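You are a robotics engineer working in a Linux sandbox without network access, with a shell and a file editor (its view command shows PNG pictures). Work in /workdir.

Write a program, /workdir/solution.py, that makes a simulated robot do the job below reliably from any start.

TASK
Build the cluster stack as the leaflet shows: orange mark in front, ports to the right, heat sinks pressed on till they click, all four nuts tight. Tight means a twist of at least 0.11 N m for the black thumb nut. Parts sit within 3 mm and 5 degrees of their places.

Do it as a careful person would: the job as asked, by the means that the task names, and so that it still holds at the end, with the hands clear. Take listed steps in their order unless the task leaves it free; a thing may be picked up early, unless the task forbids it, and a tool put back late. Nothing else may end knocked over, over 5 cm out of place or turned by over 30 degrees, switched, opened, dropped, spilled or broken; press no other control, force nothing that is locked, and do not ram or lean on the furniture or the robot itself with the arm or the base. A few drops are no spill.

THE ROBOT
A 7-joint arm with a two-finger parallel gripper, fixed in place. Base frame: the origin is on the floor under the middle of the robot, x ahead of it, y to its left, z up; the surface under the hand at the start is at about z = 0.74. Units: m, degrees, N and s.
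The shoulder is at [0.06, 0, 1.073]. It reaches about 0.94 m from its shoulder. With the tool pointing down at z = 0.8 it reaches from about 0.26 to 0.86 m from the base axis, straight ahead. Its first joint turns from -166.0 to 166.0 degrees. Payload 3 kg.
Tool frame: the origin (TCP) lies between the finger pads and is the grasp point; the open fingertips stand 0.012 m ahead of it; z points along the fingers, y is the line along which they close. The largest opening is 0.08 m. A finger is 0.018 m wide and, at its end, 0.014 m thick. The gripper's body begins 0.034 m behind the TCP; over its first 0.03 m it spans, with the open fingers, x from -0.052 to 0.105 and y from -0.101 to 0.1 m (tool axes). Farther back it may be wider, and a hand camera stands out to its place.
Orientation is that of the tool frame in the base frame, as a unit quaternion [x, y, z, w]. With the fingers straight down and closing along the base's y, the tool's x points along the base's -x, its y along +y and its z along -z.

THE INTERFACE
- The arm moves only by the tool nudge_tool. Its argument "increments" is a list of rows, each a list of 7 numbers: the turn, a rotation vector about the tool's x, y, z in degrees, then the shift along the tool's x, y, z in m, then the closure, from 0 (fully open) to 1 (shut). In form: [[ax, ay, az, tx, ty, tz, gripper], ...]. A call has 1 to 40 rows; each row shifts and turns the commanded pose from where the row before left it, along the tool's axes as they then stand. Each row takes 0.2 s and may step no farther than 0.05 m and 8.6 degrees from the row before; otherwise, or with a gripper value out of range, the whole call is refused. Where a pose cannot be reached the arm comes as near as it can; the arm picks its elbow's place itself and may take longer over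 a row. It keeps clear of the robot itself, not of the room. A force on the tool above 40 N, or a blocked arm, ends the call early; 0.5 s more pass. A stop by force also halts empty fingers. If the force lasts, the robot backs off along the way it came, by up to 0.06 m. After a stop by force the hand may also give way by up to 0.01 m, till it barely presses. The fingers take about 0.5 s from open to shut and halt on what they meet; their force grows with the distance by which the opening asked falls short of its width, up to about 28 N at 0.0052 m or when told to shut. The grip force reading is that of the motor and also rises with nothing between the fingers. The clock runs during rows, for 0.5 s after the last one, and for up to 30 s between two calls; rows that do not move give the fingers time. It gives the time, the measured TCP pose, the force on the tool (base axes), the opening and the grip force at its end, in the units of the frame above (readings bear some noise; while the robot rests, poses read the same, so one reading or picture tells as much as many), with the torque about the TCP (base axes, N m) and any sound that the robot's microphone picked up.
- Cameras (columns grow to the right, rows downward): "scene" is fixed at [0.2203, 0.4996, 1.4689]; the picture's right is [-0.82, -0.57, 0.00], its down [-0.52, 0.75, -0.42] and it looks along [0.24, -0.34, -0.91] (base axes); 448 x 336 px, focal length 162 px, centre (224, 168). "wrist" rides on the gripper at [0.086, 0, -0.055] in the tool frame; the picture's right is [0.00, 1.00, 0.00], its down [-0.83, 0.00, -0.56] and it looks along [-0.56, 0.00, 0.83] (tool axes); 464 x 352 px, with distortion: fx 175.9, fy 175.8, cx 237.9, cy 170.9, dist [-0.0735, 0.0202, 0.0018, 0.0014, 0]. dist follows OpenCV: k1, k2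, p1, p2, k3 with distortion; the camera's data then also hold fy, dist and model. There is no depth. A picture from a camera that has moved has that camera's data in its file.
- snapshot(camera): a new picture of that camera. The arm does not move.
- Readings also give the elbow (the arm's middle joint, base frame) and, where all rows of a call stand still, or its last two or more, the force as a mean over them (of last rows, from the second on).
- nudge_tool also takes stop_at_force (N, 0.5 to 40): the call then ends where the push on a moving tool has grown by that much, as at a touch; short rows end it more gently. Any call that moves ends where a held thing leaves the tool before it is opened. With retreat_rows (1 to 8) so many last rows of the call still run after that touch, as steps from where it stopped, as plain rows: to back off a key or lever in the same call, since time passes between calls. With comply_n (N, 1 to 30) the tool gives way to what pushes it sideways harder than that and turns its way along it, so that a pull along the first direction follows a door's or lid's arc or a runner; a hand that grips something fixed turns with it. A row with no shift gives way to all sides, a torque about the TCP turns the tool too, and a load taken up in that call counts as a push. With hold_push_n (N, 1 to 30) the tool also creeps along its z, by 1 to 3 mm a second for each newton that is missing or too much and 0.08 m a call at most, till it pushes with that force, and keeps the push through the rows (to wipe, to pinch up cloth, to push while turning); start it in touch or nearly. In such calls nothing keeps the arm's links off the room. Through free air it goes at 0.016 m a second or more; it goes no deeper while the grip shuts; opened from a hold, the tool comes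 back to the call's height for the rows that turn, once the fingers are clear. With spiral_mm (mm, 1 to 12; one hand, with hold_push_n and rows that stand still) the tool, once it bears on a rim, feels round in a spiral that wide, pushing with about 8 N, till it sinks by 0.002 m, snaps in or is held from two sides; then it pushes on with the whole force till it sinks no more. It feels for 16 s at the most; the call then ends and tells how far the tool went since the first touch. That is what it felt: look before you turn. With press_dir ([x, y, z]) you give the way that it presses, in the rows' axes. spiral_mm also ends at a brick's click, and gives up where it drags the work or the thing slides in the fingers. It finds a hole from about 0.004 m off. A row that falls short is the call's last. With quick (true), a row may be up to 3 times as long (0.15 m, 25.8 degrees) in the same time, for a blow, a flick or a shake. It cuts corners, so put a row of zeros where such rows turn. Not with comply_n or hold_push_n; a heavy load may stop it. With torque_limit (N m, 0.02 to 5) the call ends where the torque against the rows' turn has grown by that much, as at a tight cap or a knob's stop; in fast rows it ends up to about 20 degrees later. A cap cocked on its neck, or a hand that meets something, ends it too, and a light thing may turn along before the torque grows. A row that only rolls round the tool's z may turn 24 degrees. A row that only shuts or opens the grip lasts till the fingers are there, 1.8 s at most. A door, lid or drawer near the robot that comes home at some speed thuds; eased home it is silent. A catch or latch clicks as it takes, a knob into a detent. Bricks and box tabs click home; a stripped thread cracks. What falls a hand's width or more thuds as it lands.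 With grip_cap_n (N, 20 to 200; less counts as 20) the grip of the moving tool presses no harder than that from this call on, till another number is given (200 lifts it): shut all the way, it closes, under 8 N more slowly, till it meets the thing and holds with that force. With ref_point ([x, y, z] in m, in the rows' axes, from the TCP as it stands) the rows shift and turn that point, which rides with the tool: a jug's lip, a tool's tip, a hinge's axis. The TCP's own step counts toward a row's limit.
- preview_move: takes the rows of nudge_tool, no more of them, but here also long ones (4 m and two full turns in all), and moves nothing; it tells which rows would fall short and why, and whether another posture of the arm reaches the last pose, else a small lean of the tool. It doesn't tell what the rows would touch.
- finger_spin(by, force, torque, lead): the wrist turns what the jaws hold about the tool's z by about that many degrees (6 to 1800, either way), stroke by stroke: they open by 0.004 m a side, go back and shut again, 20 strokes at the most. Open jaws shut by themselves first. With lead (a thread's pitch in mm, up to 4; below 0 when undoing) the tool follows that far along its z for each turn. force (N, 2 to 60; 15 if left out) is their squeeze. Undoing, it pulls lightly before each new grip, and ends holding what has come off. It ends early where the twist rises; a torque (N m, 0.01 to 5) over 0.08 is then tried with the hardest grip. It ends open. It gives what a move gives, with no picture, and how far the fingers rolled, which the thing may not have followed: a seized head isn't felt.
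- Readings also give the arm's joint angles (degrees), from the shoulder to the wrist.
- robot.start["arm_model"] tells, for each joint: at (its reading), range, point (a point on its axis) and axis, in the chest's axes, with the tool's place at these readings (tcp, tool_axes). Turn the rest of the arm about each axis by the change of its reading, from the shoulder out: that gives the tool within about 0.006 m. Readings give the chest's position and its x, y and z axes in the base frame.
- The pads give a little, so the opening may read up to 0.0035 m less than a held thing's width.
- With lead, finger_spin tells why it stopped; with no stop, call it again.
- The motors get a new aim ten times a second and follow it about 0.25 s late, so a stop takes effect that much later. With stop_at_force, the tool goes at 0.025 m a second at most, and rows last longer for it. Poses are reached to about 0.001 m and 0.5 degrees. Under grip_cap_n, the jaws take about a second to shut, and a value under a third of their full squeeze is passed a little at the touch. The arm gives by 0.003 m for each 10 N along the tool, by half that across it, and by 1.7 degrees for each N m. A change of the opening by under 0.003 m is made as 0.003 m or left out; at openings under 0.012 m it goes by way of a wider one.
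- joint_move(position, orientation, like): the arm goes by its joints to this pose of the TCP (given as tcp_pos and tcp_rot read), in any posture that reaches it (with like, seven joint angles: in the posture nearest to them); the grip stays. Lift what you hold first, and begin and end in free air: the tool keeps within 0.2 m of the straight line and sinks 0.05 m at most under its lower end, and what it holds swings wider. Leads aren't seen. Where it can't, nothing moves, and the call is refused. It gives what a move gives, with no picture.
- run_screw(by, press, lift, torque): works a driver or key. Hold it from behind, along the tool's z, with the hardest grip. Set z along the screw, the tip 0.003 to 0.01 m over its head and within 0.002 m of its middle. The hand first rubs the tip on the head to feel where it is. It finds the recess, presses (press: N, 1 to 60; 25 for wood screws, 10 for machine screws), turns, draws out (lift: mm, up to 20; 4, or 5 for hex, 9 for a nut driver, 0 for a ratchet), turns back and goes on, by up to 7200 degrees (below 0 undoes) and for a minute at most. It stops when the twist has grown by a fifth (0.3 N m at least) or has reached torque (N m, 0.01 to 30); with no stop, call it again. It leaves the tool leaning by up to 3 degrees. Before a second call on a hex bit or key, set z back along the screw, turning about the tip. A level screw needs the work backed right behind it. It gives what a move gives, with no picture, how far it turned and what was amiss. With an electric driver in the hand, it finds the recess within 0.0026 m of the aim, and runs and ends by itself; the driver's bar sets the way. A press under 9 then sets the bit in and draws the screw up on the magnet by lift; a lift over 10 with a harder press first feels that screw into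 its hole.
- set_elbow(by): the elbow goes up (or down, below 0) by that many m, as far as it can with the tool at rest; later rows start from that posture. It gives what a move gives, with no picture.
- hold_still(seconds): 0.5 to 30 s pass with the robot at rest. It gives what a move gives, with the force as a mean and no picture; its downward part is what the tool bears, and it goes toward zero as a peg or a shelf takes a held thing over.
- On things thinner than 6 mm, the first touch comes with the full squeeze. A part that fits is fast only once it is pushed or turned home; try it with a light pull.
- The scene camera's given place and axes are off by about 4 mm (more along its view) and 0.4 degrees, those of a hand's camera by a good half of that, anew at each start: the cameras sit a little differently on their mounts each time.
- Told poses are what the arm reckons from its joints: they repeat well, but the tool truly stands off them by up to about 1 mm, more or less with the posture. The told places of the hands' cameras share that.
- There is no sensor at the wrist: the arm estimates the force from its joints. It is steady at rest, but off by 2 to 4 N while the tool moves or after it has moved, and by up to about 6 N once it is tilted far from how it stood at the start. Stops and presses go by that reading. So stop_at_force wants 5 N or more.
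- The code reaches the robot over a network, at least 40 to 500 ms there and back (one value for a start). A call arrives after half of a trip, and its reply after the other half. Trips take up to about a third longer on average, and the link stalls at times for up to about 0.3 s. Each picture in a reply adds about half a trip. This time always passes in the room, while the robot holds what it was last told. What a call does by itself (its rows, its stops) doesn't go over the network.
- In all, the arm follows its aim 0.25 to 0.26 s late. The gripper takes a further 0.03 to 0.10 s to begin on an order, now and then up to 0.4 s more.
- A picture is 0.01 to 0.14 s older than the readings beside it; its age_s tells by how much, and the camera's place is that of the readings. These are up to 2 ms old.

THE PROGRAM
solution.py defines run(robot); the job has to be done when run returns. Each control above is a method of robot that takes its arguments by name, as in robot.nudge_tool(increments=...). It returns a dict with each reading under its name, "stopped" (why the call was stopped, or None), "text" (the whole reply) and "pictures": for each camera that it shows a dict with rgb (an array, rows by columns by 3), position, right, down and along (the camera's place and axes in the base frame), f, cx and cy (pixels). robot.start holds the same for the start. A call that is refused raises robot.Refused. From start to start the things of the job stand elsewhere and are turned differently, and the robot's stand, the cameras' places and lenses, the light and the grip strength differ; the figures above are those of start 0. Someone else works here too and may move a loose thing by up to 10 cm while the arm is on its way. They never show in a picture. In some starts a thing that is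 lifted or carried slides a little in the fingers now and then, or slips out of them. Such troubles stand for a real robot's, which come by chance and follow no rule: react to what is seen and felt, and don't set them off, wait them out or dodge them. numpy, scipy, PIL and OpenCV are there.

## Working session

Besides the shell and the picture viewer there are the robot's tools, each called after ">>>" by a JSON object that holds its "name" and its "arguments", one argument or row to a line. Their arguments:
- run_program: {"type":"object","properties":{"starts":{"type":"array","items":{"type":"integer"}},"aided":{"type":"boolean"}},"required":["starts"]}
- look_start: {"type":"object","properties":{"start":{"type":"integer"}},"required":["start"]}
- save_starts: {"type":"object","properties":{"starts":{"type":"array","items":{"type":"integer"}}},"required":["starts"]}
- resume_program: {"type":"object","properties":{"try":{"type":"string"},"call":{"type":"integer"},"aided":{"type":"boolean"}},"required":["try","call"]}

Start 0 reads:
t: 0.0
tcp_pos: [0.3948, 0.1126, 1.0896]
tcp_rot: [0.0, 1.0, 0.0, 0.0]
ft_force: [0.0, 0.0, 0.0]
ft_torque: [0.0, 0.0, 0.0]
width: 0.0799
grip_force: 0.1
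joint angles: [18.1, -36.1, 0.4, 150.0, 0.3, 66.1, 18.4]
elbow: [-0.0539, -0.036, 1.3771]
chest position: [-0.0002, 0.0, 1.0728]
chest axes: [[1.0, 0.0, 0.0], [0.0, 1.0, 0.0], [0.0, 0.0, 1.0]]
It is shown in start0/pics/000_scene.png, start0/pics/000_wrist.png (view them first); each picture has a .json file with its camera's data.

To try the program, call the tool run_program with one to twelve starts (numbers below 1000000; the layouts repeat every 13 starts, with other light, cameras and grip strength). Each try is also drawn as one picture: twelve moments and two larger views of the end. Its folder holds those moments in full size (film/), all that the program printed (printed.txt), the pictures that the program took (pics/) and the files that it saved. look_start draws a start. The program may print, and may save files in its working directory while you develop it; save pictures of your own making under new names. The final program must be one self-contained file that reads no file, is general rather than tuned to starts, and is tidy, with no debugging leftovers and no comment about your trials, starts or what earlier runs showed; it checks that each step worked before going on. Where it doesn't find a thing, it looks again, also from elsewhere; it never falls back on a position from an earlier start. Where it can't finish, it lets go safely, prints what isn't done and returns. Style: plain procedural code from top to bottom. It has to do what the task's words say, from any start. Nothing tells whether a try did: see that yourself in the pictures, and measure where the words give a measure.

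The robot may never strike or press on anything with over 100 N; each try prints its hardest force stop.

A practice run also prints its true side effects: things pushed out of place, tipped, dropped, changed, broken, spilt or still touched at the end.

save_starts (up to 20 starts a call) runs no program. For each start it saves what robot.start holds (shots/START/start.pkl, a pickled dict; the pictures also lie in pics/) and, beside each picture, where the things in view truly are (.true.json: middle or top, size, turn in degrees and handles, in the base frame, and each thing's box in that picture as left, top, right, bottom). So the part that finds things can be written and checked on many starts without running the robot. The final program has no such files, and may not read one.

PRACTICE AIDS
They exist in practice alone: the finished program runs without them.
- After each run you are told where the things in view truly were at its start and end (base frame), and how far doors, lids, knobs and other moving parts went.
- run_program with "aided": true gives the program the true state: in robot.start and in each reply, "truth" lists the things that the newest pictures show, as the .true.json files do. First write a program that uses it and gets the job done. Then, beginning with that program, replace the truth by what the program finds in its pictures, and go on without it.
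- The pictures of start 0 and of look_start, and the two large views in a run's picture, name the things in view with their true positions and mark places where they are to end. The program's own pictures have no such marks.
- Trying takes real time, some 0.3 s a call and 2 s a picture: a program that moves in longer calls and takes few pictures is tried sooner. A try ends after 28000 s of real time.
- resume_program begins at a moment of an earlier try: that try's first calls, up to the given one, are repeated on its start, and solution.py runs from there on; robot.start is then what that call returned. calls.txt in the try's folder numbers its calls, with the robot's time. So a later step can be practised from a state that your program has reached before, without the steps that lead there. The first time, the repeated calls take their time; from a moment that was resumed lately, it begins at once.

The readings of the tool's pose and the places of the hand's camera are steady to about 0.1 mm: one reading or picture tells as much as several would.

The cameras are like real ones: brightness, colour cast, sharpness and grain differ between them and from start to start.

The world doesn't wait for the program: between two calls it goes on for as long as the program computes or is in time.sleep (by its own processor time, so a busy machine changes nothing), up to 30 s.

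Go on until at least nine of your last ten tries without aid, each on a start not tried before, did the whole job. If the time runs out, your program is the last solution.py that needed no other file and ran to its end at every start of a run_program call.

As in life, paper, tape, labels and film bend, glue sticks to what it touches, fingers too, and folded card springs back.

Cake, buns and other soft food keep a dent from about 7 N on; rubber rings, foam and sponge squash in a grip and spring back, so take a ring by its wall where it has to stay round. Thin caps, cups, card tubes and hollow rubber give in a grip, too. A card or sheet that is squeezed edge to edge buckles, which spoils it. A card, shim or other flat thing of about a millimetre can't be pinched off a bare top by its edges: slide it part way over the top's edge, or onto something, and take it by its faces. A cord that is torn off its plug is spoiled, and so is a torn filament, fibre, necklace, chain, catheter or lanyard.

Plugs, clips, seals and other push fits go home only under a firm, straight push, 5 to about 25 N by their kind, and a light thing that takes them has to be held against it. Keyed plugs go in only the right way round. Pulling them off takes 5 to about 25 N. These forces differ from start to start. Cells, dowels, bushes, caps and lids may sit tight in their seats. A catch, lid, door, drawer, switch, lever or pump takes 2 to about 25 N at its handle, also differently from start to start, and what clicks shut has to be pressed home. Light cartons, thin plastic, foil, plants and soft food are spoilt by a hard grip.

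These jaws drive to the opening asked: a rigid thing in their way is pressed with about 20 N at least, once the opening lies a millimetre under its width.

```bash
cd /workdir; ls -laR . | head -50; cat start0/pics/*.json; nproc; free -g; python3 -c "import cv2, scipy, numpy; print(cv2.__version__, scipy.__version__, numpy.__version__)"
```

```text
.:
total 16
drwxr-xr-x  4 agent agent 4096 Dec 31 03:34 .
drwxr-xr-x 22 root  root  4096 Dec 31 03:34 ..
drwxr-xr-x  2 agent agent 4096 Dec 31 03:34 pics
drwxr-xr-x  3 agent agent 4096 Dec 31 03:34 start0

./pics:
total 8
drwxr-xr-x 2 agent agent 4096 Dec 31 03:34 .
drwxr-xr-x 4 agent agent 4096 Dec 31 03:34 ..

./start0:
total 12
drwxr-xr-x 3 agent agent 4096 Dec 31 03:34 .
drwxr-xr-x 4 agent agent 4096 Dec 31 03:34 ..
drwxr-xr-x 2 agent agent 4096 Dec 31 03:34 pics

./start0/pics:
total 488
drwxr-xr-x 2 agent agent   4096 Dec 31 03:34 .
drwxr-xr-x 3 agent agent   4096 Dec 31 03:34 ..
-rw-r--r-- 1 agent agent    198 Jan  1  1970 000_scene.json
-rw-r--r-- 1 agent agent 244369 Jan  1  1970 000_scene.png
-rw-r--r-- 1 agent agent    259 Jan  1  1970 000_wrist.json
-rw-r--r-- 1 agent agent 237506 Jan  1  1970 000_wrist.png
{"position": [0.2203, 0.4996, 1.4689], "right": [-0.8199, -0.5725, 0.0], "down": [-0.5206, 0.7457, -0.4158], "along": [0.2381, -0.341, -0.9094], "f": 162.2, "cx": 224.0, "cy": 168.0, "age_s": 0.075}{"position": [0.309, 0.1124, 1.144], "right": [-0.0, 1.0, 0.0], "down": [0.8267, 0.0, 0.5627], "along": [0.5627, 0.0, -0.8267], "f": 175.9, "cx": 237.9, "cy": 170.9, "fy": 175.8, "dist": [-0.0735, 0.0202, 0.0018, 0.0014, 0], "model": "radial", "age_s": 0.042}2
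               total        used        free      shared  buff/cache   available
Mem:               3           0           3           0           0           3
Swap:              0           0           0
4.12.0 1.16.1 2.3.5
```

View /workdir/start0/pics/000_scene.png

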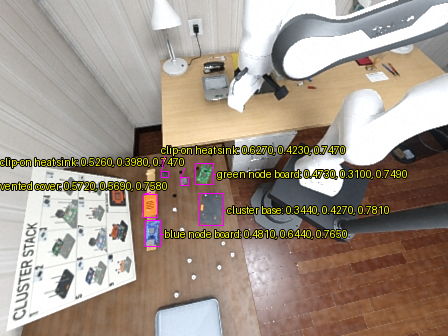

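View /workdir/start0/pics/000_wrist.png

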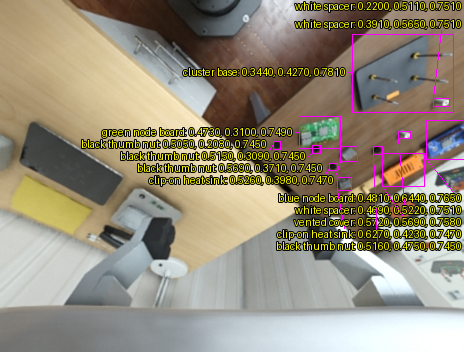

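>>> {"name": "save_starts", "arguments": {
  "starts": [0,1,2,3,4,5,6,7,8,9,10,11,12]
}}

```text
shots/0: start.pkl, pics/000_scene.true.json, pics/000_wrist.true.json
shots/1: start.pkl, pics/000_scene.true.json, pics/000_wrist.true.json
shots/2: start.pkl, pics/000_scene.true.json, pics/000_wrist.true.json
shots/3: start.pkl, pics/000_scene.true.json, pics/000_wrist.true.json
shots/4: start.pkl, pics/000_scene.true.json, pics/000_wrist.true.json
shots/5: start.pkl, pics/000_scene.true.json, pics/000_wrist.true.json
shots/6: start.pkl, pics/000_scene.true.json, pics/000_wrist.true.json
shots/7: start.pkl, pics/000_scene.true.json, pics/000_wrist.true.json
shots/8: start.pkl, pics/000_scene.true.json, pics/000_wrist.true.json
shots/9: start.pkl, pics/000_scene.true.json, pics/000_wrist.true.json
shots/10: start.pkl, pics/000_scene.true.json, pics/000_wrist.true.json
shots/11: start.pkl, pics/000_scene.true.json, pics/000_wrist.true.json
shots/12: start.pkl, pics/000_scene.true.json, pics/000_wrist.true.json
```

>>> {"name": "look_start", "arguments": {
  "start": 1
}}

```text
t: 0.0
tcp_pos: [0.1404, 0.358, 1.0538]
tcp_rot: [0.002, 1.0, 0.0, -0.001]
ft_force: [0.0, 0.0, 0.0]
ft_torque: [0.0, 0.0, 0.0]
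width: 0.0799
grip_force: 0.1
joint angles: [76.0, -31.3, 1.2, 152.0, 0.8, 59.3, 76.8]
elbow: [0.036, -0.0898, 1.3862]
chest position: [-0.0001, -0.0, 1.073]
chest axes: [[1.0, 0.0, 0.0], [0.0, 1.0, 0.0], [0.0, 0.0, 1.0]]
pictures: runs/002_start1/pics/000_scene.png, runs/002_start1/pics/000_wrist.png
```

```bash
cd /workdir; cat shots/0/pics/000_scene.true.json; echo; cat shots/0/pics/000_wrist.true.json; echo; ls shots/0/pics; python3 -c "
import pickle
d=pickle.load(open('shots/0/start.pkl','rb'))
for k,v in d.items():
    if k!='pictures': print(k,v)
for k,v in d['pictures'].items():
    print(k,{a:(b if a!='rgb' else b.shape) for a,b in v.items()})
"
```

```text
{"time_s": 0.0, "things": [{"name": "cluster base", "centre": [0.344, 0.427, 0.781], "size": [0.13, 0.092, 0.082], "yaw": 120.0, "tilt": 0, "foot_top_z": [0.74, 0.822], "box": [199, 193, 223, 225]}, {"name": "green node board", "centre": [0.473, 0.31, 0.749], "size": [0.094, 0.058, 0.017], "yaw": -74.0, "tilt": 0, "foot_top_z": [0.74, 0.757], "box": [195, 163, 213, 184]}, {"name": "white spacer", "centre": [0.391, 0.565, 0.751], "size": [0.012, 0.012, 0.022], "yaw": 43.0, "tilt": 0, "foot_top_z": [0.74, 0.762]}, {"name": "blue node board", "centre": [0.481, 0.644, 0.765], "size": [0.094, 0.058, 0.017], "yaw": 133.0, "tilt": 0, "foot_top_z": [0.756, 0.773], "box": [145, 220, 160, 246]}, {"name": "white spacer", "centre": [0.22, 0.511, 0.751], "size": [0.012, 0.012, 0.022], "yaw": -76.0, "tilt": 0, "foot_top_z": [0.74, 0.762]}, {"name": "white spacer", "centre": [0.469, 0.522, 0.751], "size": [0.012, 0.012, 0.022], "yaw": -88.0, "tilt": 0, "foot_top_z": [0.74, 0.762]}, {"name": "vented cover", "centre": [0.572, 0.569, 0.758], "size": [0.092, 0.058, 0.004], "yaw": -45.0, "tilt": 0, "foot_top_z": [0.756, 0.76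], "box": [143, 194, 157, 217]}, {"name": "clip-on heat sink", "centre": [0.526, 0.398, 0.747], "size": [0.027, 0.027, 0.015], "yaw": -125.0, "tilt": 0, "foot_top_z": [0.74, 0.755], "box": [180, 177, 188, 185]}, {"name": "clip-on heat sink", "centre": [0.627, 0.423, 0.747], "size": [0.027, 0.027, 0.015], "yaw": 119.0, "tilt": 0, "foot_top_z": [0.74, 0.755], "box": [161, 171, 168, 177]}, {"name": "black thumb nut", "centre": [0.516, 0.475, 0.745], "size": [0.018, 0.018, 0.011], "yaw": 66.0, "tilt": 0, "foot_top_z": [0.74, 0.751]}, {"name": "black thumb nut", "centre": [0.569, 0.371, 0.745], "size": [0.018, 0.018, 0.011], "yaw": -71.0, "tilt": 0, "foot_top_z": [0.74, 0.751]}, {"name": "black thumb nut", "centre": [0.515, 0.309, 0.745], "size": [0.018, 0.018, 0.011], "yaw": -71.0, "tilt": 0, "foot_top_z": [0.74, 0.751]}, {"name": "black thumb nut", "centre": [0.505, 0.208, 0.745], "size": [0.018, 0.018, 0.011], "yaw": -29.0, "tilt": 0, "foot_top_z": [0.74, 0.751]}]}
{"time_s": 0.0, "things": [{"name": "cluster base", "centre": [0.344, 0.427, 0.781], "size": [0.13, 0.092, 0.082], "yaw": 120.0, "tilt": 0, "foot_top_z": [0.74, 0.822], "box": [352, 34, 453, 112]}, {"name": "green node board", "centre": [0.473, 0.31, 0.749], "size": [0.094, 0.058, 0.017], "yaw": -74.0, "tilt": 0, "foot_top_z": [0.74, 0.757], "box": [299, 116, 340, 148]}, {"name": "white spacer", "centre": [0.391, 0.565, 0.751], "size": [0.012, 0.012, 0.022], "yaw": 43.0, "tilt": 0, "foot_top_z": [0.74, 0.762], "box": [433, 98, 449, 106]}, {"name": "blue node board", "centre": [0.481, 0.644, 0.765], "size": [0.094, 0.058, 0.017], "yaw": 133.0, "tilt": 0, "foot_top_z": [0.756, 0.773], "box": [426, 120, 480, 159]}, {"name": "white spacer", "centre": [0.22, 0.511, 0.751], "size": [0.012, 0.012, 0.022], "yaw": -76.0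, "tilt": 0, "foot_top_z": [0.74, 0.762], "box": [475, -20, 491, -5]}, {"name": "white spacer", "centre": [0.469, 0.522, 0.751], "size": [0.012, 0.012, 0.022], "yaw": -88.0, "tilt": 0, "foot_top_z": [0.74, 0.762], "box": [398, 131, 410, 138]}, {"name": "vented cover", "centre": [0.572, 0.569, 0.758], "size": [0.092, 0.058, 0.004], "yaw": -45.0, "tilt": 0, "foot_top_z": [0.756, 0.76], "box": [382, 153, 424, 186]}, {"name": "clip-on heat sink", "centre": [0.526, 0.398, 0.747], "size": [0.027, 0.027, 0.015], "yaw": -125.0, "tilt": 0, "foot_top_z": [0.74, 0.755], "box": [340, 146, 357, 161]}, {"name": "clip-on heat sink", "centre": [0.627, 0.423, 0.747], "size": [0.027, 0.027, 0.015], "yaw": 119.0, "tilt": 0, "foot_top_z": [0.74, 0.755], "box": [337, 177, 351, 190]}, {"name": "black thumb nut", "centre": [0.516, 0.475, 0.745], "size": [0.018, 0.018, 0.011], "yaw": 66.0, "tilt": 0, "foot_top_z": [0.74, 0.751], "box": [373, 146, 382, 154]}, {"name": "black thumb nut", "centre": [0.569, 0.371, 0.745], "size": [0.018, 0.018, 0.011], "yaw": -71.0, "tilt": 0, "foot_top_z": [0.74, 0.751], "box": [329, 163, 337, 170]}, {"name": "black thumb nut", "centre": [0.515, 0.309, 0.745], "size": [0.018, 0.018, 0.011], "yaw": -71.0, "tilt": 0, "foot_top_z": [0.74, 0.751], "box": [312, 145, 320, 153]}, {"name": "black thumb nut", "centre": [0.505, 0.208, 0.745], "size": [0.018, 0.018, 0.011], "yaw": -29.0, "tilt": 0, "foot_top_z": [0.74, 0.751], "box": [273, 141, 280, 149]}]}
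000_scene.json
000_scene.png
000_scene.true.json
000_wrist.json
000_wrist.png
000_wrist.true.json
stopped None
text t: 0.0
tcp_pos: [0.3948, 0.1126, 1.0896]
tcp_rot: [0.0, 1.0, 0.0, 0.0]
ft_force: [0.0, 0.0, 0.0]
ft_torque: [0.0, 0.0, 0.0]
width: 0.0799
grip_force: 0.1
joint angles: [18.1, -36.1, 0.4, 150.0, 0.3, 66.1, 18.4]
elbow: [-0.0539, -0.036, 1.3771]
chest position: [-0.0002, 0.0, 1.0728]
chest axes: [[1.0, 0.0, 0.0], [0.0, 1.0, 0.0], [0.0, 0.0, 1.0]]
t 0.0
tcp_pos [0.3948, 0.1126, 1.0896]
tcp_rot [0.0, 1.0, 0.0, 0.0]
ft_force [0.0, 0.0, 0.0]
ft_torque [0.0, 0.0, 0.0]
width 0.0799
grip_force 0.1
joint angles [18.1, -36.1, 0.4, 150.0, 0.3, 66.1, 18.4]
elbow [-0.0539, -0.036, 1.3771]
chest position [-0.0002, 0.0, 1.0728]
chest axes [[1.0, 0.0, 0.0], [0.0, 1.0, 0.0], [0.0, 0.0, 1.0]]
arm_model {'at': [18.1, -36.06, 0.43, 150.01, 0.31, 66.06, 18.37], 'range': [[-164.0, 164.0], [-99.0, 99.0], [-164.0, 164.0], [6.0, 174.0], [-164.0, 164.0], [-33.0, 179.0], [-209.0, 119.0]], 'point': [[0.06, 0.0, 0.0], [0.06, 0.0, 0.0], [-0.1168, -0.0578, 0.2555], [-0.0536, -0.0365, 0.304], [0.3112, 0.0848, 0.2235], [0.3112, 0.0848, 0.2235], [0.3947, 0.1125, 0.1165]], 'axis': [[0.0, 0.0, 1.0], [-0.3107, 0.9505, 0.0], [-0.5595, -0.1829, 0.8084], [-0.3165, 0.9486, -0.0044], [0.8675, 0.2875, -0.4059], [-0.3144, 0.9493, 0.0005], [-0.0003, 0.0005, -1.0]], 'slides': [False, False, False, False, False, False, False], 'tcp': [0.3947, 0.1126, 0.0165], 'tool_axes': [[-1.0, 0.0008, 0.0003], [0.0008, 1.0, 0.0005], [-0.0003, 0.0005, -1.0]]}
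scene {'position': array([0.2203, 0.4996, 1.4689]), 'right': array([-0.8199, -0.5725,  0.    ]), 'down': array([-0.5206,  0.7457, -0.4158]), 'along': array([ 0.2381, -0.341 , -0.9094]), 'f': 162.2, 'cx': 224.0, 'cy': 168.0, 'age_s': 0.075, 'rgb': (336, 448, 3)}
wrist {'position': array([0.309 , 0.1124, 1.144 ]), 'right': array([-0.,  1.,  0.]), 'down': array([0.8267, 0.    , 0.5627]), 'along': array([ 0.5627,  0.    , -0.8267]), 'f': 175.9, 'cx': 237.9, 'cy': 170.9, 'fy': 175.8, 'dist': array([-0.0735,  0.0202,  0.0018,  0.0014,  0.    ]), 'model': 'radial', 'age_s': 0.042, 'rgb': (352, 464, 3)}
```

View /workdir/runs/002_start1/pics/000_scene.png

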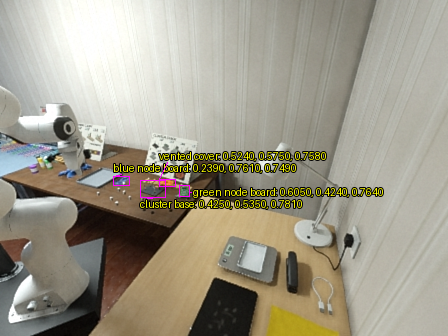

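View /workdir/runs/002_start1/pics/000_wrist.png

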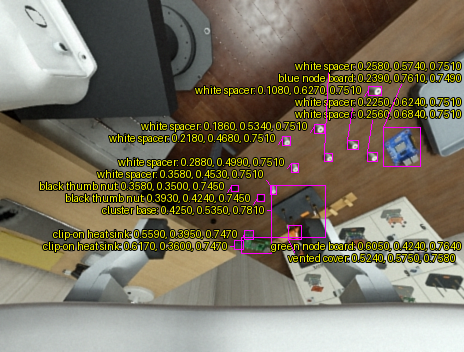

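```bash
cd /workdir; mkdir -p v; cat > mont.py <<'E'
import sys, cv2, numpy as np
def mont(files, out, cols, s=1.0):
    ims=[cv2.imread(f) if isinstance(f,str) else f for f in files]
    ims=[cv2.resize(i,None,fx=s,fy=s,interpolation=cv2.INTER_CUBIC) for i in ims]
    h=max(i.shape[0] for i in ims); w=max(i.shape[1] for i in ims)
    rows=(len(ims)+cols-1)//cols
    M=np.zeros((rows*h,cols*w,3),np.uint8)
    for k,i in enumerate(ims):
        r,c=divmod(k,cols); M[r*h:r*h+i.shape[0],c*w:c*w+i.shape[1]]=i
        cv2.putText(M,str(k),(c*w+3,r*h+14),0,0.5,(0,255,255),1)
    cv2.imwrite(out,M)
if __name__=='__main__':
    mont(sys.argv[4:],sys.argv[1],int(sys.argv[2]),float(sys.argv[3]))
E
python3 mont.py v/scenes.png 4 1 $(for i in $(seq 0 12); do echo shots/$i/pics/000_scene.png; done)
python3 mont.py v/wrists.png 4 1 $(for i in $(seq 0 12); do echo shots/$i/pics/000_wrist.png; done)
python3 mont.py v/s0.png 1 3.5 shots/0/pics/000_scene.png
python3 - <<'E'
import json,pickle
for s in range(13):
    d=pickle.load(open(f'/workdir/shots/{s}/start.pkl','rb'))
    print('==',s,d['tcp_pos'],d['tcp_rot'],d['chest position'],d['pictures']['scene']['position'],d['pictures']['scene']['f'],d['pictures']['scene']['rgb'].shape,d['pictures']['wrist']['f'],d['pictures']['wrist']['rgb'].shape)
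    T={}
    for c in('scene','wrist'):
        for t in json.load(open(f'/workdir/shots/{s}/pics/000_{c}.true.json'))['things']:
            T[(t['name'],tuple(t['centre']))]=t
    for k in sorted(T): t=T[k]; print('  ',t['name'],t['centre'],t['size'],t['yaw'],t['tilt'],t['foot_top_z'])
E
```

```text
== 0 [0.3948, 0.1126, 1.0896] [0.0, 1.0, 0.0, 0.0] [-0.0002, 0.0, 1.0728] [0.2203 0.4996 1.4689] 162.2 (336, 448, 3) 175.9 (352, 464, 3)
   black thumb nut [0.505, 0.208, 0.745] [0.018, 0.018, 0.011] -29.0 0 [0.74, 0.751]
   black thumb nut [0.515, 0.309, 0.745] [0.018, 0.018, 0.011] -71.0 0 [0.74, 0.751]
   black thumb nut [0.516, 0.475, 0.745] [0.018, 0.018, 0.011] 66.0 0 [0.74, 0.751]
   black thumb nut [0.569, 0.371, 0.745] [0.018, 0.018, 0.011] -71.0 0 [0.74, 0.751]
   blue node board [0.481, 0.644, 0.765] [0.094, 0.058, 0.017] 133.0 0 [0.756, 0.773]
   clip-on heat sink [0.526, 0.398, 0.747] [0.027, 0.027, 0.015] -125.0 0 [0.74, 0.755]
   clip-on heat sink [0.627, 0.423, 0.747] [0.027, 0.027, 0.015] 119.0 0 [0.74, 0.755]
   cluster base [0.344, 0.427, 0.781] [0.13, 0.092, 0.082] 120.0 0 [0.74, 0.822]
   green node board [0.473, 0.31, 0.749] [0.094, 0.058, 0.017] -74.0 0 [0.74, 0.757]
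   vented cover [0.572, 0.569, 0.758] [0.092, 0.058, 0.004] -45.0 0 [0.756, 0.76]
   white spacer [0.22, 0.511, 0.751] [0.012, 0.012, 0.022] -76.0 0 [0.74, 0.762]
   white spacer [0.391, 0.565, 0.751] [0.012, 0.012, 0.022] 43.0 0 [0.74, 0.762]
   white spacer [0.469, 0.522, 0.751] [0.012, 0.012, 0.022] -88.0 0 [0.74, 0.762]
== 1 [0.1404, 0.358, 1.0538] [0.002, 1.0, 0.0, -0.001] [-0.0001, -0.0, 1.073] [ 0.4005 -0.6489  1.4675] 199.6 (336, 448, 3) 175.9 (352, 464, 3)
   black thumb nut [0.358, 0.35, 0.745] [0.018, 0.018, 0.011] -55.0 0 [0.74, 0.751]
   black thumb nut [0.393, 0.424, 0.745] [0.018, 0.018, 0.011] -21.0 0 [0.74, 0.751]
   blue node board [0.239, 0.761, 0.749] [0.094, 0.058, 0.017] 45.0 0 [0.74, 0.757]
   clip-on heat sink [0.559, 0.395, 0.747] [0.027, 0.027, 0.015] 96.0 0 [0.74, 0.755]
   clip-on heat sink [0.617, 0.36, 0.747] [0.027, 0.027, 0.015] 155.0 0 [0.74, 0.755]
   cluster base [0.425, 0.535, 0.781] [0.13, 0.092, 0.082] 131.0 0 [0.74, 0.822]
   green node board [0.605, 0.424, 0.764] [0.094, 0.058, 0.017] 73.0 1 [0.755, 0.773]
   vented cover [0.524, 0.575, 0.758] [0.092, 0.058, 0.004] -41.0 0 [0.756, 0.76]
   white spacer [0.108, 0.627, 0.751] [0.012, 0.012, 0.022] 49.0 0 [0.74, 0.762]
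   white spacer [0.186, 0.534, 0.751] [0.012, 0.012, 0.022] 63.0 0 [0.74, 0.762]
   white spacer [0.218, 0.468, 0.751] [0.012, 0.012, 0.022] 161.0 0 [0.74, 0.762]
   white spacer [0.225, 0.624, 0.751] [0.012, 0.012, 0.022] -88.0 0 [0.74, 0.762]
   white spacer [0.256, 0.684, 0.751] [0.012, 0.012, 0.022] 19.0 0 [0.74, 0.762]
   white spacer [0.258, 0.574, 0.751] [0.012, 0.012, 0.022] -49.0 0 [0.74, 0.762]
   white spacer [0.288, 0.499, 0.751] [0.012, 0.012, 0.022] 4.0 0 [0.74, 0.762]
   white spacer [0.358, 0.453, 0.751] [0.012, 0.012, 0.022] -173.0 0 [0.74, 0.762]
== 2 [0.1, 0.5218, 1.0375] [0.0, 1.0, 0.0, 0.0] [-0.0, 0.0001, 1.0729] [0.3997 0.6496 1.4569] 211.2 (336, 448, 3) 175.9 (352, 464, 3)
   black thumb nut [0.417, 0.355, 0.745] [0.018, 0.018, 0.011] -25.0 0 [0.74, 0.751]
   black thumb nut [0.429, 0.57, 0.745] [0.018, 0.018, 0.011] -23.0 0 [0.74, 0.751]
   blue node board [0.238, 0.57, 0.749] [0.094, 0.058, 0.017] 114.0 0 [0.74, 0.757]
   clip-on heat sink [0.534, 0.482, 0.747] [0.027, 0.027, 0.015] -57.0 0 [0.74, 0.755]
   clip-on heat sink [0.646, 0.459, 0.747] [0.027, 0.027, 0.015] -75.0 0 [0.74, 0.755]
   cluster base [0.369, 0.493, 0.781] [0.13, 0.092, 0.082] -133.0 0 [0.74, 0.822]
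   green node board [0.552, 0.361, 0.749] [0.094, 0.058, 0.017] 76.0 0 [0.74, 0.757]
   vented cover [0.505, 0.663, 0.758] [0.092, 0.058, 0.004] -44.0 0 [0.756, 0.76]
   white spacer [0.145, 0.669, 0.751] [0.012, 0.012, 0.022] -139.0 0 [0.74, 0.762]
   white spacer [0.217, 0.724, 0.751] [0.012, 0.012, 0.022] 63.0 0 [0.74, 0.762]
   white spacer [0.343, 0.664, 0.751] [0.012, 0.012, 0.022] 111.0 0 [0.74, 0.762]
   white spacer [0.373, 0.698, 0.751] [0.012, 0.012, 0.022] -64.0 0 [0.74, 0.762]
   white spacer [0.469, 0.601, 0.751] [0.012, 0.012, 0.022] -9.0 0 [0.74, 0.762]
   white spacer [0.477, 0.464, 0.751] [0.012, 0.012, 0.022] -100.0 0 [0.74, 0.762]
   white spacer [0.503, 0.511, 0.751] [0.012, 0.012, 0.022] -157.0 0 [0.74, 0.762]
   white spacer [0.602, 0.5, 0.751] [0.012, 0.012, 0.022] -52.0 0 [0.74, 0.762]
== 3 [0.4582, -0.0113, 1.0169] [0.0, 1.0, 0.0, 0.0] [0.0003, -0.0, 1.0729] [0.2203 0.649  1.4579] 207.3 (336, 448, 3) 175.9 (352, 464, 3)
   black thumb nut [0.636, -0.033, 0.745] [0.018, 0.018, 0.011] -93.0 0 [0.74, 0.751]
   black thumb nut [0.653, -0.214, 0.745] [0.018, 0.018, 0.011] -88.0 0 [0.74, 0.751]
   black thumb nut [0.704, -0.134, 0.745] [0.018, 0.018, 0.011] -15.0 0 [0.74, 0.751]
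   black thumb nut [0.745, -0.229, 0.745] [0.018, 0.018, 0.011] -62.0 0 [0.74, 0.751]
   blue node board [0.741, -0.166, 0.749] [0.094, 0.058, 0.017] -113.0 0 [0.74, 0.757]
   clip-on heat sink [0.796, -0.112, 0.747] [0.027, 0.027, 0.015] -120.0 0 [0.74, 0.755]
   cluster base [0.726, 0.013, 0.781] [0.13, 0.092, 0.082] 78.0 0 [0.74, 0.822]
   green node board [0.882, -0.201, 0.757] [0.094, 0.058, 0.017] -74.0 18 [0.74, 0.774]
   vented cover [0.894, -0.044, 0.758] [0.092, 0.058, 0.004] -79.0 0 [0.756, 0.76]
   white spacer [0.576, 0.048, 0.751] [0.012, 0.012, 0.022] 153.0 0 [0.74, 0.762]
   white spacer [0.62, -0.11, 0.751] [0.012, 0.012, 0.022] -155.0 0 [0.74, 0.762]
   white spacer [0.621, 0.233, 0.751] [0.012, 0.012, 0.022] 29.0 0 [0.74, 0.762]
   white spacer [0.652, -0.096, 0.751] [0.012, 0.012, 0.022] 60.0 0 [0.74, 0.762]
   white spacer [0.652, 0.256, 0.751] [0.012, 0.012, 0.022] -105.0 0 [0.74, 0.762]
   white spacer [0.665, 0.15, 0.751] [0.012, 0.012, 0.022] 107.0 0 [0.74, 0.762]
   white spacer [0.841, 0.183, 0.751] [0.012, 0.012, 0.022] -75.0 0 [0.74, 0.762]
== 4 [0.4467, -0.1262, 1.0564] [-0.003, 1.0, 0.0, -0.001] [-0.0001, 0.0003, 1.073] [0.4008 0.6491 1.298 ] 195.1 (336, 448, 3) 175.9 (352, 464, 3)
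   black thumb nut [0.619, -0.004, 0.745] [0.018, 0.018, 0.011] 109.0 0 [0.74, 0.751]
   black thumb nut [0.709, -0.008, 0.745] [0.018, 0.018, 0.011] -72.0 0 [0.74, 0.751]
   blue node board [0.921, -0.096, 0.768] [0.094, 0.058, 0.017] 65.0 16 [0.745, 0.791]
   clip-on heat sink [0.814, -0.179, 0.747] [0.027, 0.027, 0.015] -127.0 0 [0.74, 0.755]
   clip-on heat sink [0.826, -0.041, 0.747] [0.027, 0.027, 0.015] -165.0 0 [0.74, 0.755]
   cluster base [0.663, 0.104, 0.781] [0.13, 0.092, 0.082] -100.0 0 [0.74, 0.822]
   green node board [0.709, -0.189, 0.749] [0.094, 0.058, 0.017] 173.0 0 [0.74, 0.757]
   vented cover [0.907, 0.013, 0.758] [0.092, 0.058, 0.004] -81.0 0 [0.756, 0.76]
   white spacer [0.671, 0.212, 0.751] [0.012, 0.012, 0.022] 170.0 0 [0.74, 0.762]
   white spacer [0.746, 0.152, 0.751] [0.012, 0.012, 0.022] -53.0 0 [0.74, 0.762]
   white spacer [0.747, 0.255, 0.751] [0.012, 0.012, 0.022] 152.0 0 [0.74, 0.762]
   white spacer [0.777, 0.025, 0.751] [0.012, 0.012, 0.022] 135.0 0 [0.74, 0.762]
   white spacer [0.779, 0.12, 0.751] [0.012, 0.012, 0.022] 172.0 0 [0.74, 0.762]
   white spacer [0.783, -0.052, 0.751] [0.012, 0.012, 0.022] 106.0 0 [0.74, 0.762]
   white spacer [0.789, 0.16, 0.751] [0.012, 0.012, 0.022] -28.0 0 [0.74, 0.762]
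   white spacer [0.798, 0.079, 0.751] [0.012, 0.012, 0.022] -179.0 0 [0.74, 0.762]
== 5 [0.3278, 0.4118, 1.0776] [0.0, 1.0, 0.0, 0.0] [-0.0, 0.0, 1.0729] [ 0.0502 -0.6488  1.3092] 225.3 (336, 448, 3) 175.9 (352, 464, 3)
   black thumb nut [0.612, 0.171, 0.745] [0.018, 0.018, 0.011] -25.0 0 [0.74, 0.751]
   black thumb nut [0.681, 0.176, 0.745] [0.018, 0.018, 0.011] -45.0 0 [0.74, 0.751]
   blue node board [0.725, 0.453, 0.765] [0.094, 0.058, 0.017] -50.0 0 [0.756, 0.773]
   clip-on heat sink [0.755, 0.24, 0.747] [0.027, 0.027, 0.015] -34.0 0 [0.74, 0.755]
   clip-on heat sink [0.852, 0.216, 0.747] [0.027, 0.027, 0.015] -72.0 0 [0.74, 0.755]
   cluster base [0.667, 0.281, 0.781] [0.13, 0.092, 0.082] 37.0 0 [0.74, 0.822]
   green node board [0.757, 0.132, 0.755] [0.094, 0.058, 0.017] 38.0 13 [0.74, 0.769]
   vented cover [0.808, 0.355, 0.758] [0.092, 0.058, 0.004] -50.0 0 [0.756, 0.76]
   white spacer [0.347, 0.424, 0.751] [0.012, 0.012, 0.022] 99.0 0 [0.74, 0.762]
   white spacer [0.459, 0.327, 0.751] [0.012, 0.012, 0.022] 4.0 0 [0.74, 0.762]
   white spacer [0.468, 0.517, 0.751] [0.012, 0.012, 0.022] -49.0 0 [0.74, 0.762]
   white spacer [0.474, 0.405, 0.751] [0.012, 0.012, 0.022] -1.0 0 [0.74, 0.762]
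   white spacer [0.536, 0.485, 0.751] [0.012, 0.012, 0.022] 145.0 0 [0.74, 0.762]
   white spacer [0.583, 0.331, 0.751] [0.012, 0.012, 0.022] 39.0 0 [0.74, 0.762]
   white spacer [0.586, 0.398, 0.751] [0.012, 0.012, 0.022] -152.0 0 [0.74, 0.762]
   white spacer [0.596, 0.214, 0.751] [0.012, 0.012, 0.022] -4.0 0 [0.74, 0.762]
== 6 [0.4855, 0.0733, 1.0474] [0.001, 1.0, 0.0, 0.0] [-0.0, 0.0003, 1.073] [0.2204 0.6494 1.2971] 150.1 (336, 448, 3) 175.9 (352, 464, 3)
   black thumb nut [0.598, 0.483, 0.745] [0.018, 0.018, 0.011] 19.0 0 [0.74, 0.751]
   black thumb nut [0.681, 0.392, 0.745] [0.018, 0.018, 0.011] -25.0 0 [0.74, 0.751]
   black thumb nut [0.735, 0.481, 0.745] [0.018, 0.018, 0.011] -29.0 0 [0.74, 0.751]
   blue node board [0.35, 0.627, 0.765] [0.094, 0.058, 0.017] -142.0 0 [0.756, 0.773]
   clip-on heat sink [0.599, 0.552, 0.747] [0.027, 0.027, 0.015] 11.0 0 [0.74, 0.755]
   clip-on heat sink [0.67, 0.537, 0.747] [0.027, 0.027, 0.015] -147.0 0 [0.74, 0.755]
   cluster base [0.397, 0.406, 0.781] [0.13, 0.092, 0.082] 151.0 0 [0.74, 0.822]
   green node board [0.614, 0.415, 0.758] [0.094, 0.058, 0.017] 87.0 12 [0.74, 0.776]
   vented cover [0.454, 0.618, 0.758] [0.092, 0.058, 0.004] 1.0 0 [0.756, 0.76]
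   white spacer [0.403, 0.502, 0.751] [0.012, 0.012, 0.022] -138.0 0 [0.74, 0.762]
   white spacer [0.453, 0.546, 0.751] [0.012, 0.012, 0.022] 121.0 0 [0.74, 0.762]
   white spacer [0.516, 0.482, 0.751] [0.012, 0.012, 0.022] -162.0 0 [0.74, 0.762]
   white spacer [0.525, 0.57, 0.751] [0.012, 0.012, 0.022] -52.0 0 [0.74, 0.762]
== 7 [0.3842, -0.0327, 1.0418] [-0.001, 1.0, 0.001, -0.003] [0.0002, 0.0001, 1.0729] [0.2204 0.4994 1.3066] 159.7 (336, 448, 3) 175.9 (352, 464, 3)
   black thumb nut [0.527, 0.206, 0.745] [0.018, 0.018, 0.011] -35.0 0 [0.74, 0.751]
   black thumb nut [0.562, 0.181, 0.745] [0.018, 0.018, 0.011] -48.0 0 [0.74, 0.751]
   black thumb nut [0.567, 0.31, 0.745] [0.018, 0.018, 0.011] -59.0 0 [0.74, 0.751]
   black thumb nut [0.604, 0.135, 0.745] [0.018, 0.018, 0.011] -72.0 0 [0.74, 0.751]
   blue node board [0.758, 0.398, 0.76] [0.094, 0.058, 0.017] 126.0 25 [0.74, 0.78]
   clip-on heat sink [0.721, 0.248, 0.747] [0.027, 0.027, 0.015] -36.0 0 [0.74, 0.755]
   cluster base [0.415, 0.299, 0.781] [0.13, 0.092, 0.082] 132.0 0 [0.74, 0.822]
   green node board [0.678, 0.279, 0.763] [0.094, 0.058, 0.017] 31.0 19 [0.74, 0.786]
   vented cover [0.598, 0.508, 0.758] [0.092, 0.058, 0.004] -41.0 0 [0.756, 0.76]
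   white spacer [0.47, 0.374, 0.751] [0.012, 0.012, 0.022] -25.0 0 [0.74, 0.762]
   white spacer [0.486, 0.441, 0.751] [0.012, 0.012, 0.022] -68.0 0 [0.74, 0.762]
   white spacer [0.496, 0.503, 0.751] [0.012, 0.012, 0.022] 6.0 0 [0.74, 0.762]
   white spacer [0.541, 0.476, 0.751] [0.012, 0.012, 0.022] 17.0 0 [0.74, 0.762]
   white spacer [0.604, 0.402, 0.751] [0.012, 0.012, 0.022] 32.0 0 [0.74, 0.762]
   white spacer [0.676, 0.509, 0.751] [0.012, 0.012, 0.022] 11.0 0 [0.74, 0.762]
== 8 [0.3515, 0.3346, 1.086] [0.0, 1.0, 0.0, 0.0] [0.0001, -0.0, 1.073] [ 0.3997 -0.4991  1.4572] 194.6 (336, 448, 3) 175.9 (352, 464, 3)
   black thumb nut [0.555, 0.135, 0.745] [0.018, 0.018, 0.011] -105.0 0 [0.74, 0.751]
   black thumb nut [0.653, 0.209, 0.745] [0.018, 0.018, 0.011] 86.0 0 [0.74, 0.751]
   blue node board [0.461, 0.573, 0.749] [0.094, 0.058, 0.017] -121.0 0 [0.74, 0.757]
   clip-on heat sink [0.619, 0.236, 0.747] [0.027, 0.027, 0.015] -36.0 0 [0.74, 0.755]
   clip-on heat sink [0.695, 0.189, 0.747] [0.027, 0.027, 0.015] -59.0 0 [0.74, 0.755]
   cluster base [0.493, 0.3, 0.781] [0.13, 0.092, 0.082] -33.0 0 [0.74, 0.822]
   green node board [0.768, 0.222, 0.749] [0.094, 0.058, 0.017] -125.0 0 [0.74, 0.757]
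   vented cover [0.626, 0.407, 0.758] [0.092, 0.058, 0.004] -45.0 0 [0.756, 0.76]
   white spacer [0.355, 0.524, 0.751] [0.012, 0.012, 0.022] -116.0 0 [0.74, 0.762]
   white spacer [0.36, 0.425, 0.751] [0.012, 0.012, 0.022] 50.0 0 [0.74, 0.762]
   white spacer [0.402, 0.371, 0.751] [0.012, 0.012, 0.022] 146.0 0 [0.74, 0.762]
   white spacer [0.448, 0.421, 0.751] [0.012, 0.012, 0.022] 164.0 0 [0.74, 0.762]
   white spacer [0.462, 0.208, 0.751] [0.012, 0.012, 0.022] 154.0 0 [0.74, 0.762]
   white spacer [0.533, 0.168, 0.751] [0.012, 0.012, 0.022] -174.0 0 [0.74, 0.762]
   white spacer [0.549, 0.548, 0.751] [0.012, 0.012, 0.022] 104.0 0 [0.74, 0.762]
   white spacer [0.622, 0.152, 0.751] [0.012, 0.012, 0.022] 108.0 0 [0.74, 0.762]
== 9 [0.3761, 0.1243, 1.0356] [-0.002, 1.0, -0.001, 0.001] [-0.0, -0.0001, 1.0733] [0.0507 0.4998 1.297 ] 177.8 (336, 448, 3) 175.9 (352, 464, 3)
   black thumb nut [0.457, 0.361, 0.745] [0.018, 0.018, 0.011] -28.0 0 [0.74, 0.751]
   black thumb nut [0.465, 0.314, 0.745] [0.018, 0.018, 0.011] -27.0 0 [0.74, 0.751]
   black thumb nut [0.494, 0.381, 0.745] [0.018, 0.018, 0.011] -57.0 0 [0.74, 0.751]
   black thumb nut [0.581, 0.279, 0.746] [0.018, 0.018, 0.011] -67.0 6 [0.739, 0.753]
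   blue node board [0.446, 0.712, 0.765] [0.094, 0.058, 0.017] -48.0 0 [0.756, 0.773]
   clip-on heat sink [0.543, 0.43, 0.747] [0.027, 0.027, 0.015] -56.0 0 [0.74, 0.755]
   clip-on heat sink [0.637, 0.413, 0.747] [0.027, 0.027, 0.015] -177.0 0 [0.74, 0.755]
   cluster base [0.438, 0.512, 0.781] [0.13, 0.092, 0.082] -115.0 0 [0.74, 0.822]
   green node board [0.6, 0.327, 0.754] [0.094, 0.058, 0.017] 79.0 7 [0.74, 0.768]
   vented cover [0.533, 0.617, 0.758] [0.092, 0.058, 0.004] -48.0 0 [0.756, 0.76]
   white spacer [0.25, 0.732, 0.751] [0.012, 0.012, 0.022] 89.0 0 [0.74, 0.762]
   white spacer [0.3, 0.543, 0.751] [0.012, 0.012, 0.022] 76.0 0 [0.74, 0.762]
   white spacer [0.354, 0.576, 0.751] [0.012, 0.012, 0.022] -13.0 0 [0.74, 0.762]
   white spacer [0.559, 0.507, 0.751] [0.012, 0.012, 0.022] 159.0 0 [0.74, 0.762]
   white spacer [0.636, 0.604, 0.751] [0.012, 0.012, 0.022] 157.0 0 [0.74, 0.762]
== 10 [0.3956, 0.1698, 1.1075] [0.0, 1.0, 0.0, 0.001] [-0.0002, 0.0, 1.073] [0.0509 0.6497 1.2972] 179.8 (336, 448, 3) 175.9 (352, 464, 3)
   black thumb nut [0.49, 0.458, 0.745] [0.018, 0.018, 0.011] 37.0 0 [0.74, 0.751]
   black thumb nut [0.513, 0.362, 0.745] [0.018, 0.018, 0.011] 34.0 0 [0.74, 0.751]
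   black thumb nut [0.667, 0.371, 0.745] [0.018, 0.018, 0.011] 22.0 0 [0.74, 0.751]
   blue node board [0.268, 0.641, 0.762] [0.094, 0.058, 0.017] 147.0 18 [0.739, 0.784]
   clip-on heat sink [0.629, 0.488, 0.747] [0.027, 0.027, 0.015] 29.0 0 [0.74, 0.755]
   clip-on heat sink [0.675, 0.569, 0.747] [0.027, 0.027, 0.015] 14.0 0 [0.74, 0.755]
   cluster base [0.37, 0.413, 0.781] [0.13, 0.092, 0.082] 107.0 0 [0.74, 0.822]
   green node board [0.706, 0.617, 0.757] [0.094, 0.058, 0.017] -129.0 10 [0.74, 0.774]
   vented cover [0.442, 0.636, 0.758] [0.092, 0.058, 0.004] 3.0 0 [0.756, 0.76]
   white spacer [0.176, 0.453, 0.751] [0.012, 0.012, 0.022] -149.0 0 [0.74, 0.762]
   white spacer [0.262, 0.563, 0.751] [0.012, 0.012, 0.022] 15.0 0 [0.74, 0.762]
   white spacer [0.27, 0.357, 0.751] [0.012, 0.012, 0.022] 152.0 0 [0.74, 0.762]
   white spacer [0.279, 0.487, 0.751] [0.012, 0.012, 0.022] 156.0 0 [0.74, 0.762]
   white spacer [0.361, 0.56, 0.751] [0.012, 0.012, 0.022] -97.0 0 [0.74, 0.762]
   white spacer [0.482, 0.574, 0.751] [0.012, 0.012, 0.022] 85.0 0 [0.74, 0.762]
   white spacer [0.563, 0.511, 0.751] [0.012, 0.012, 0.022] -61.0 0 [0.74, 0.762]
== 11 [0.3769, 0.4138, 1.024] [0.0, 1.0, 0.0, 0.0] [0.0001, -0.0001, 1.0729] [ 0.2203 -0.4991  1.4573] 232.4 (336, 448, 3) 175.9 (352, 464, 3)
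   black thumb nut [0.406, 0.384, 0.745] [0.018, 0.018, 0.011] -81.0 0 [0.74, 0.751]
   black thumb nut [0.541, 0.514, 0.745] [0.018, 0.018, 0.011] -45.0 0 [0.74, 0.751]
   black thumb nut [0.554, 0.466, 0.745] [0.018, 0.018, 0.011] -13.0 0 [0.74, 0.751]
   black thumb nut [0.563, 0.32, 0.745] [0.018, 0.018, 0.011] 7.0 0 [0.74, 0.751]
   blue node board [0.275, 0.592, 0.749] [0.094, 0.058, 0.017] -135.0 0 [0.74, 0.757]
   clip-on heat sink [0.487, 0.608, 0.747] [0.027, 0.027, 0.015] -15.0 0 [0.74, 0.755]
   clip-on heat sink [0.614, 0.423, 0.747] [0.027, 0.027, 0.015] -76.0 0 [0.74, 0.755]
   cluster base [0.404, 0.556, 0.781] [0.13, 0.092, 0.082] -47.0 0 [0.74, 0.822]
   green node board [0.636, 0.4, 0.76] [0.094, 0.058, 0.017] -146.0 16 [0.74, 0.78]
   vented cover [0.531, 0.675, 0.758] [0.092, 0.058, 0.004] -39.0 0 [0.756, 0.76]
   white spacer [0.356, 0.706, 0.751] [0.012, 0.012, 0.022] -115.0 0 [0.74, 0.762]
   white spacer [0.368, 0.413, 0.751] [0.012, 0.012, 0.022] -174.0 0 [0.74, 0.762]
   white spacer [0.373, 0.473, 0.751] [0.012, 0.012, 0.022] 78.0 0 [0.74, 0.762]
   white spacer [0.436, 0.426, 0.751] [0.012, 0.012, 0.022] -59.0 0 [0.74, 0.762]
   white spacer [0.485, 0.472, 0.751] [0.012, 0.012, 0.022] 120.0 0 [0.74, 0.762]
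   white spacer [0.505, 0.559, 0.751] [0.012, 0.012, 0.022] -92.0 0 [0.74, 0.762]
== 12 [0.1789, 0.4422, 1.0607] [0.0, 1.0, 0.0, 0.0] [-0.0002, 0.0001, 1.0731] [ 0.4    -0.4991  1.4572] 217.8 (336, 448, 3) 175.9 (352, 464, 3)
   black thumb nut [0.487, 0.332, 0.745] [0.018, 0.018, 0.011] 26.0 0 [0.74, 0.751]
   black thumb nut [0.561, 0.436, 0.745] [0.018, 0.018, 0.011] 21.0 0 [0.74, 0.751]
   blue node board [0.34, 0.751, 0.752] [0.094, 0.058, 0.017] -67.0 3 [0.74, 0.763]
   clip-on heat sink [0.539, 0.368, 0.747] [0.027, 0.027, 0.015] -73.0 0 [0.74, 0.755]
   clip-on heat sink [0.675, 0.446, 0.747] [0.027, 0.027, 0.015] -66.0 0 [0.74, 0.755]
   cluster base [0.462, 0.484, 0.781] [0.13, 0.092, 0.082] -63.0 0 [0.74, 0.822]
   green node board [0.684, 0.436, 0.769] [0.094, 0.058, 0.017] 27.0 28 [0.739, 0.8]
   vented cover [0.506, 0.613, 0.758] [0.092, 0.058, 0.004] -40.0 0 [0.756, 0.76]
   white spacer [0.242, 0.552, 0.751] [0.012, 0.012, 0.022] 44.0 0 [0.74, 0.762]
   white spacer [0.279, 0.48, 0.751] [0.012, 0.012, 0.022] -65.0 0 [0.74, 0.762]
   white spacer [0.305, 0.57, 0.751] [0.012, 0.012, 0.022] 128.0 0 [0.74, 0.762]
   white spacer [0.316, 0.531, 0.751] [0.012, 0.012, 0.022] 7.0 0 [0.74, 0.762]
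   white spacer [0.32, 0.601, 0.751] [0.012, 0.012, 0.022] -176.0 0 [0.74, 0.762]
   white spacer [0.322, 0.481, 0.751] [0.012, 0.012, 0.022] -53.0 0 [0.74, 0.762]
   white spacer [0.358, 0.401, 0.751] [0.012, 0.012, 0.022] 29.0 0 [0.74, 0.762]
   white spacer [0.388, 0.372, 0.751] [0.012, 0.012, 0.022] 127.0 0 [0.74, 0.762]
```

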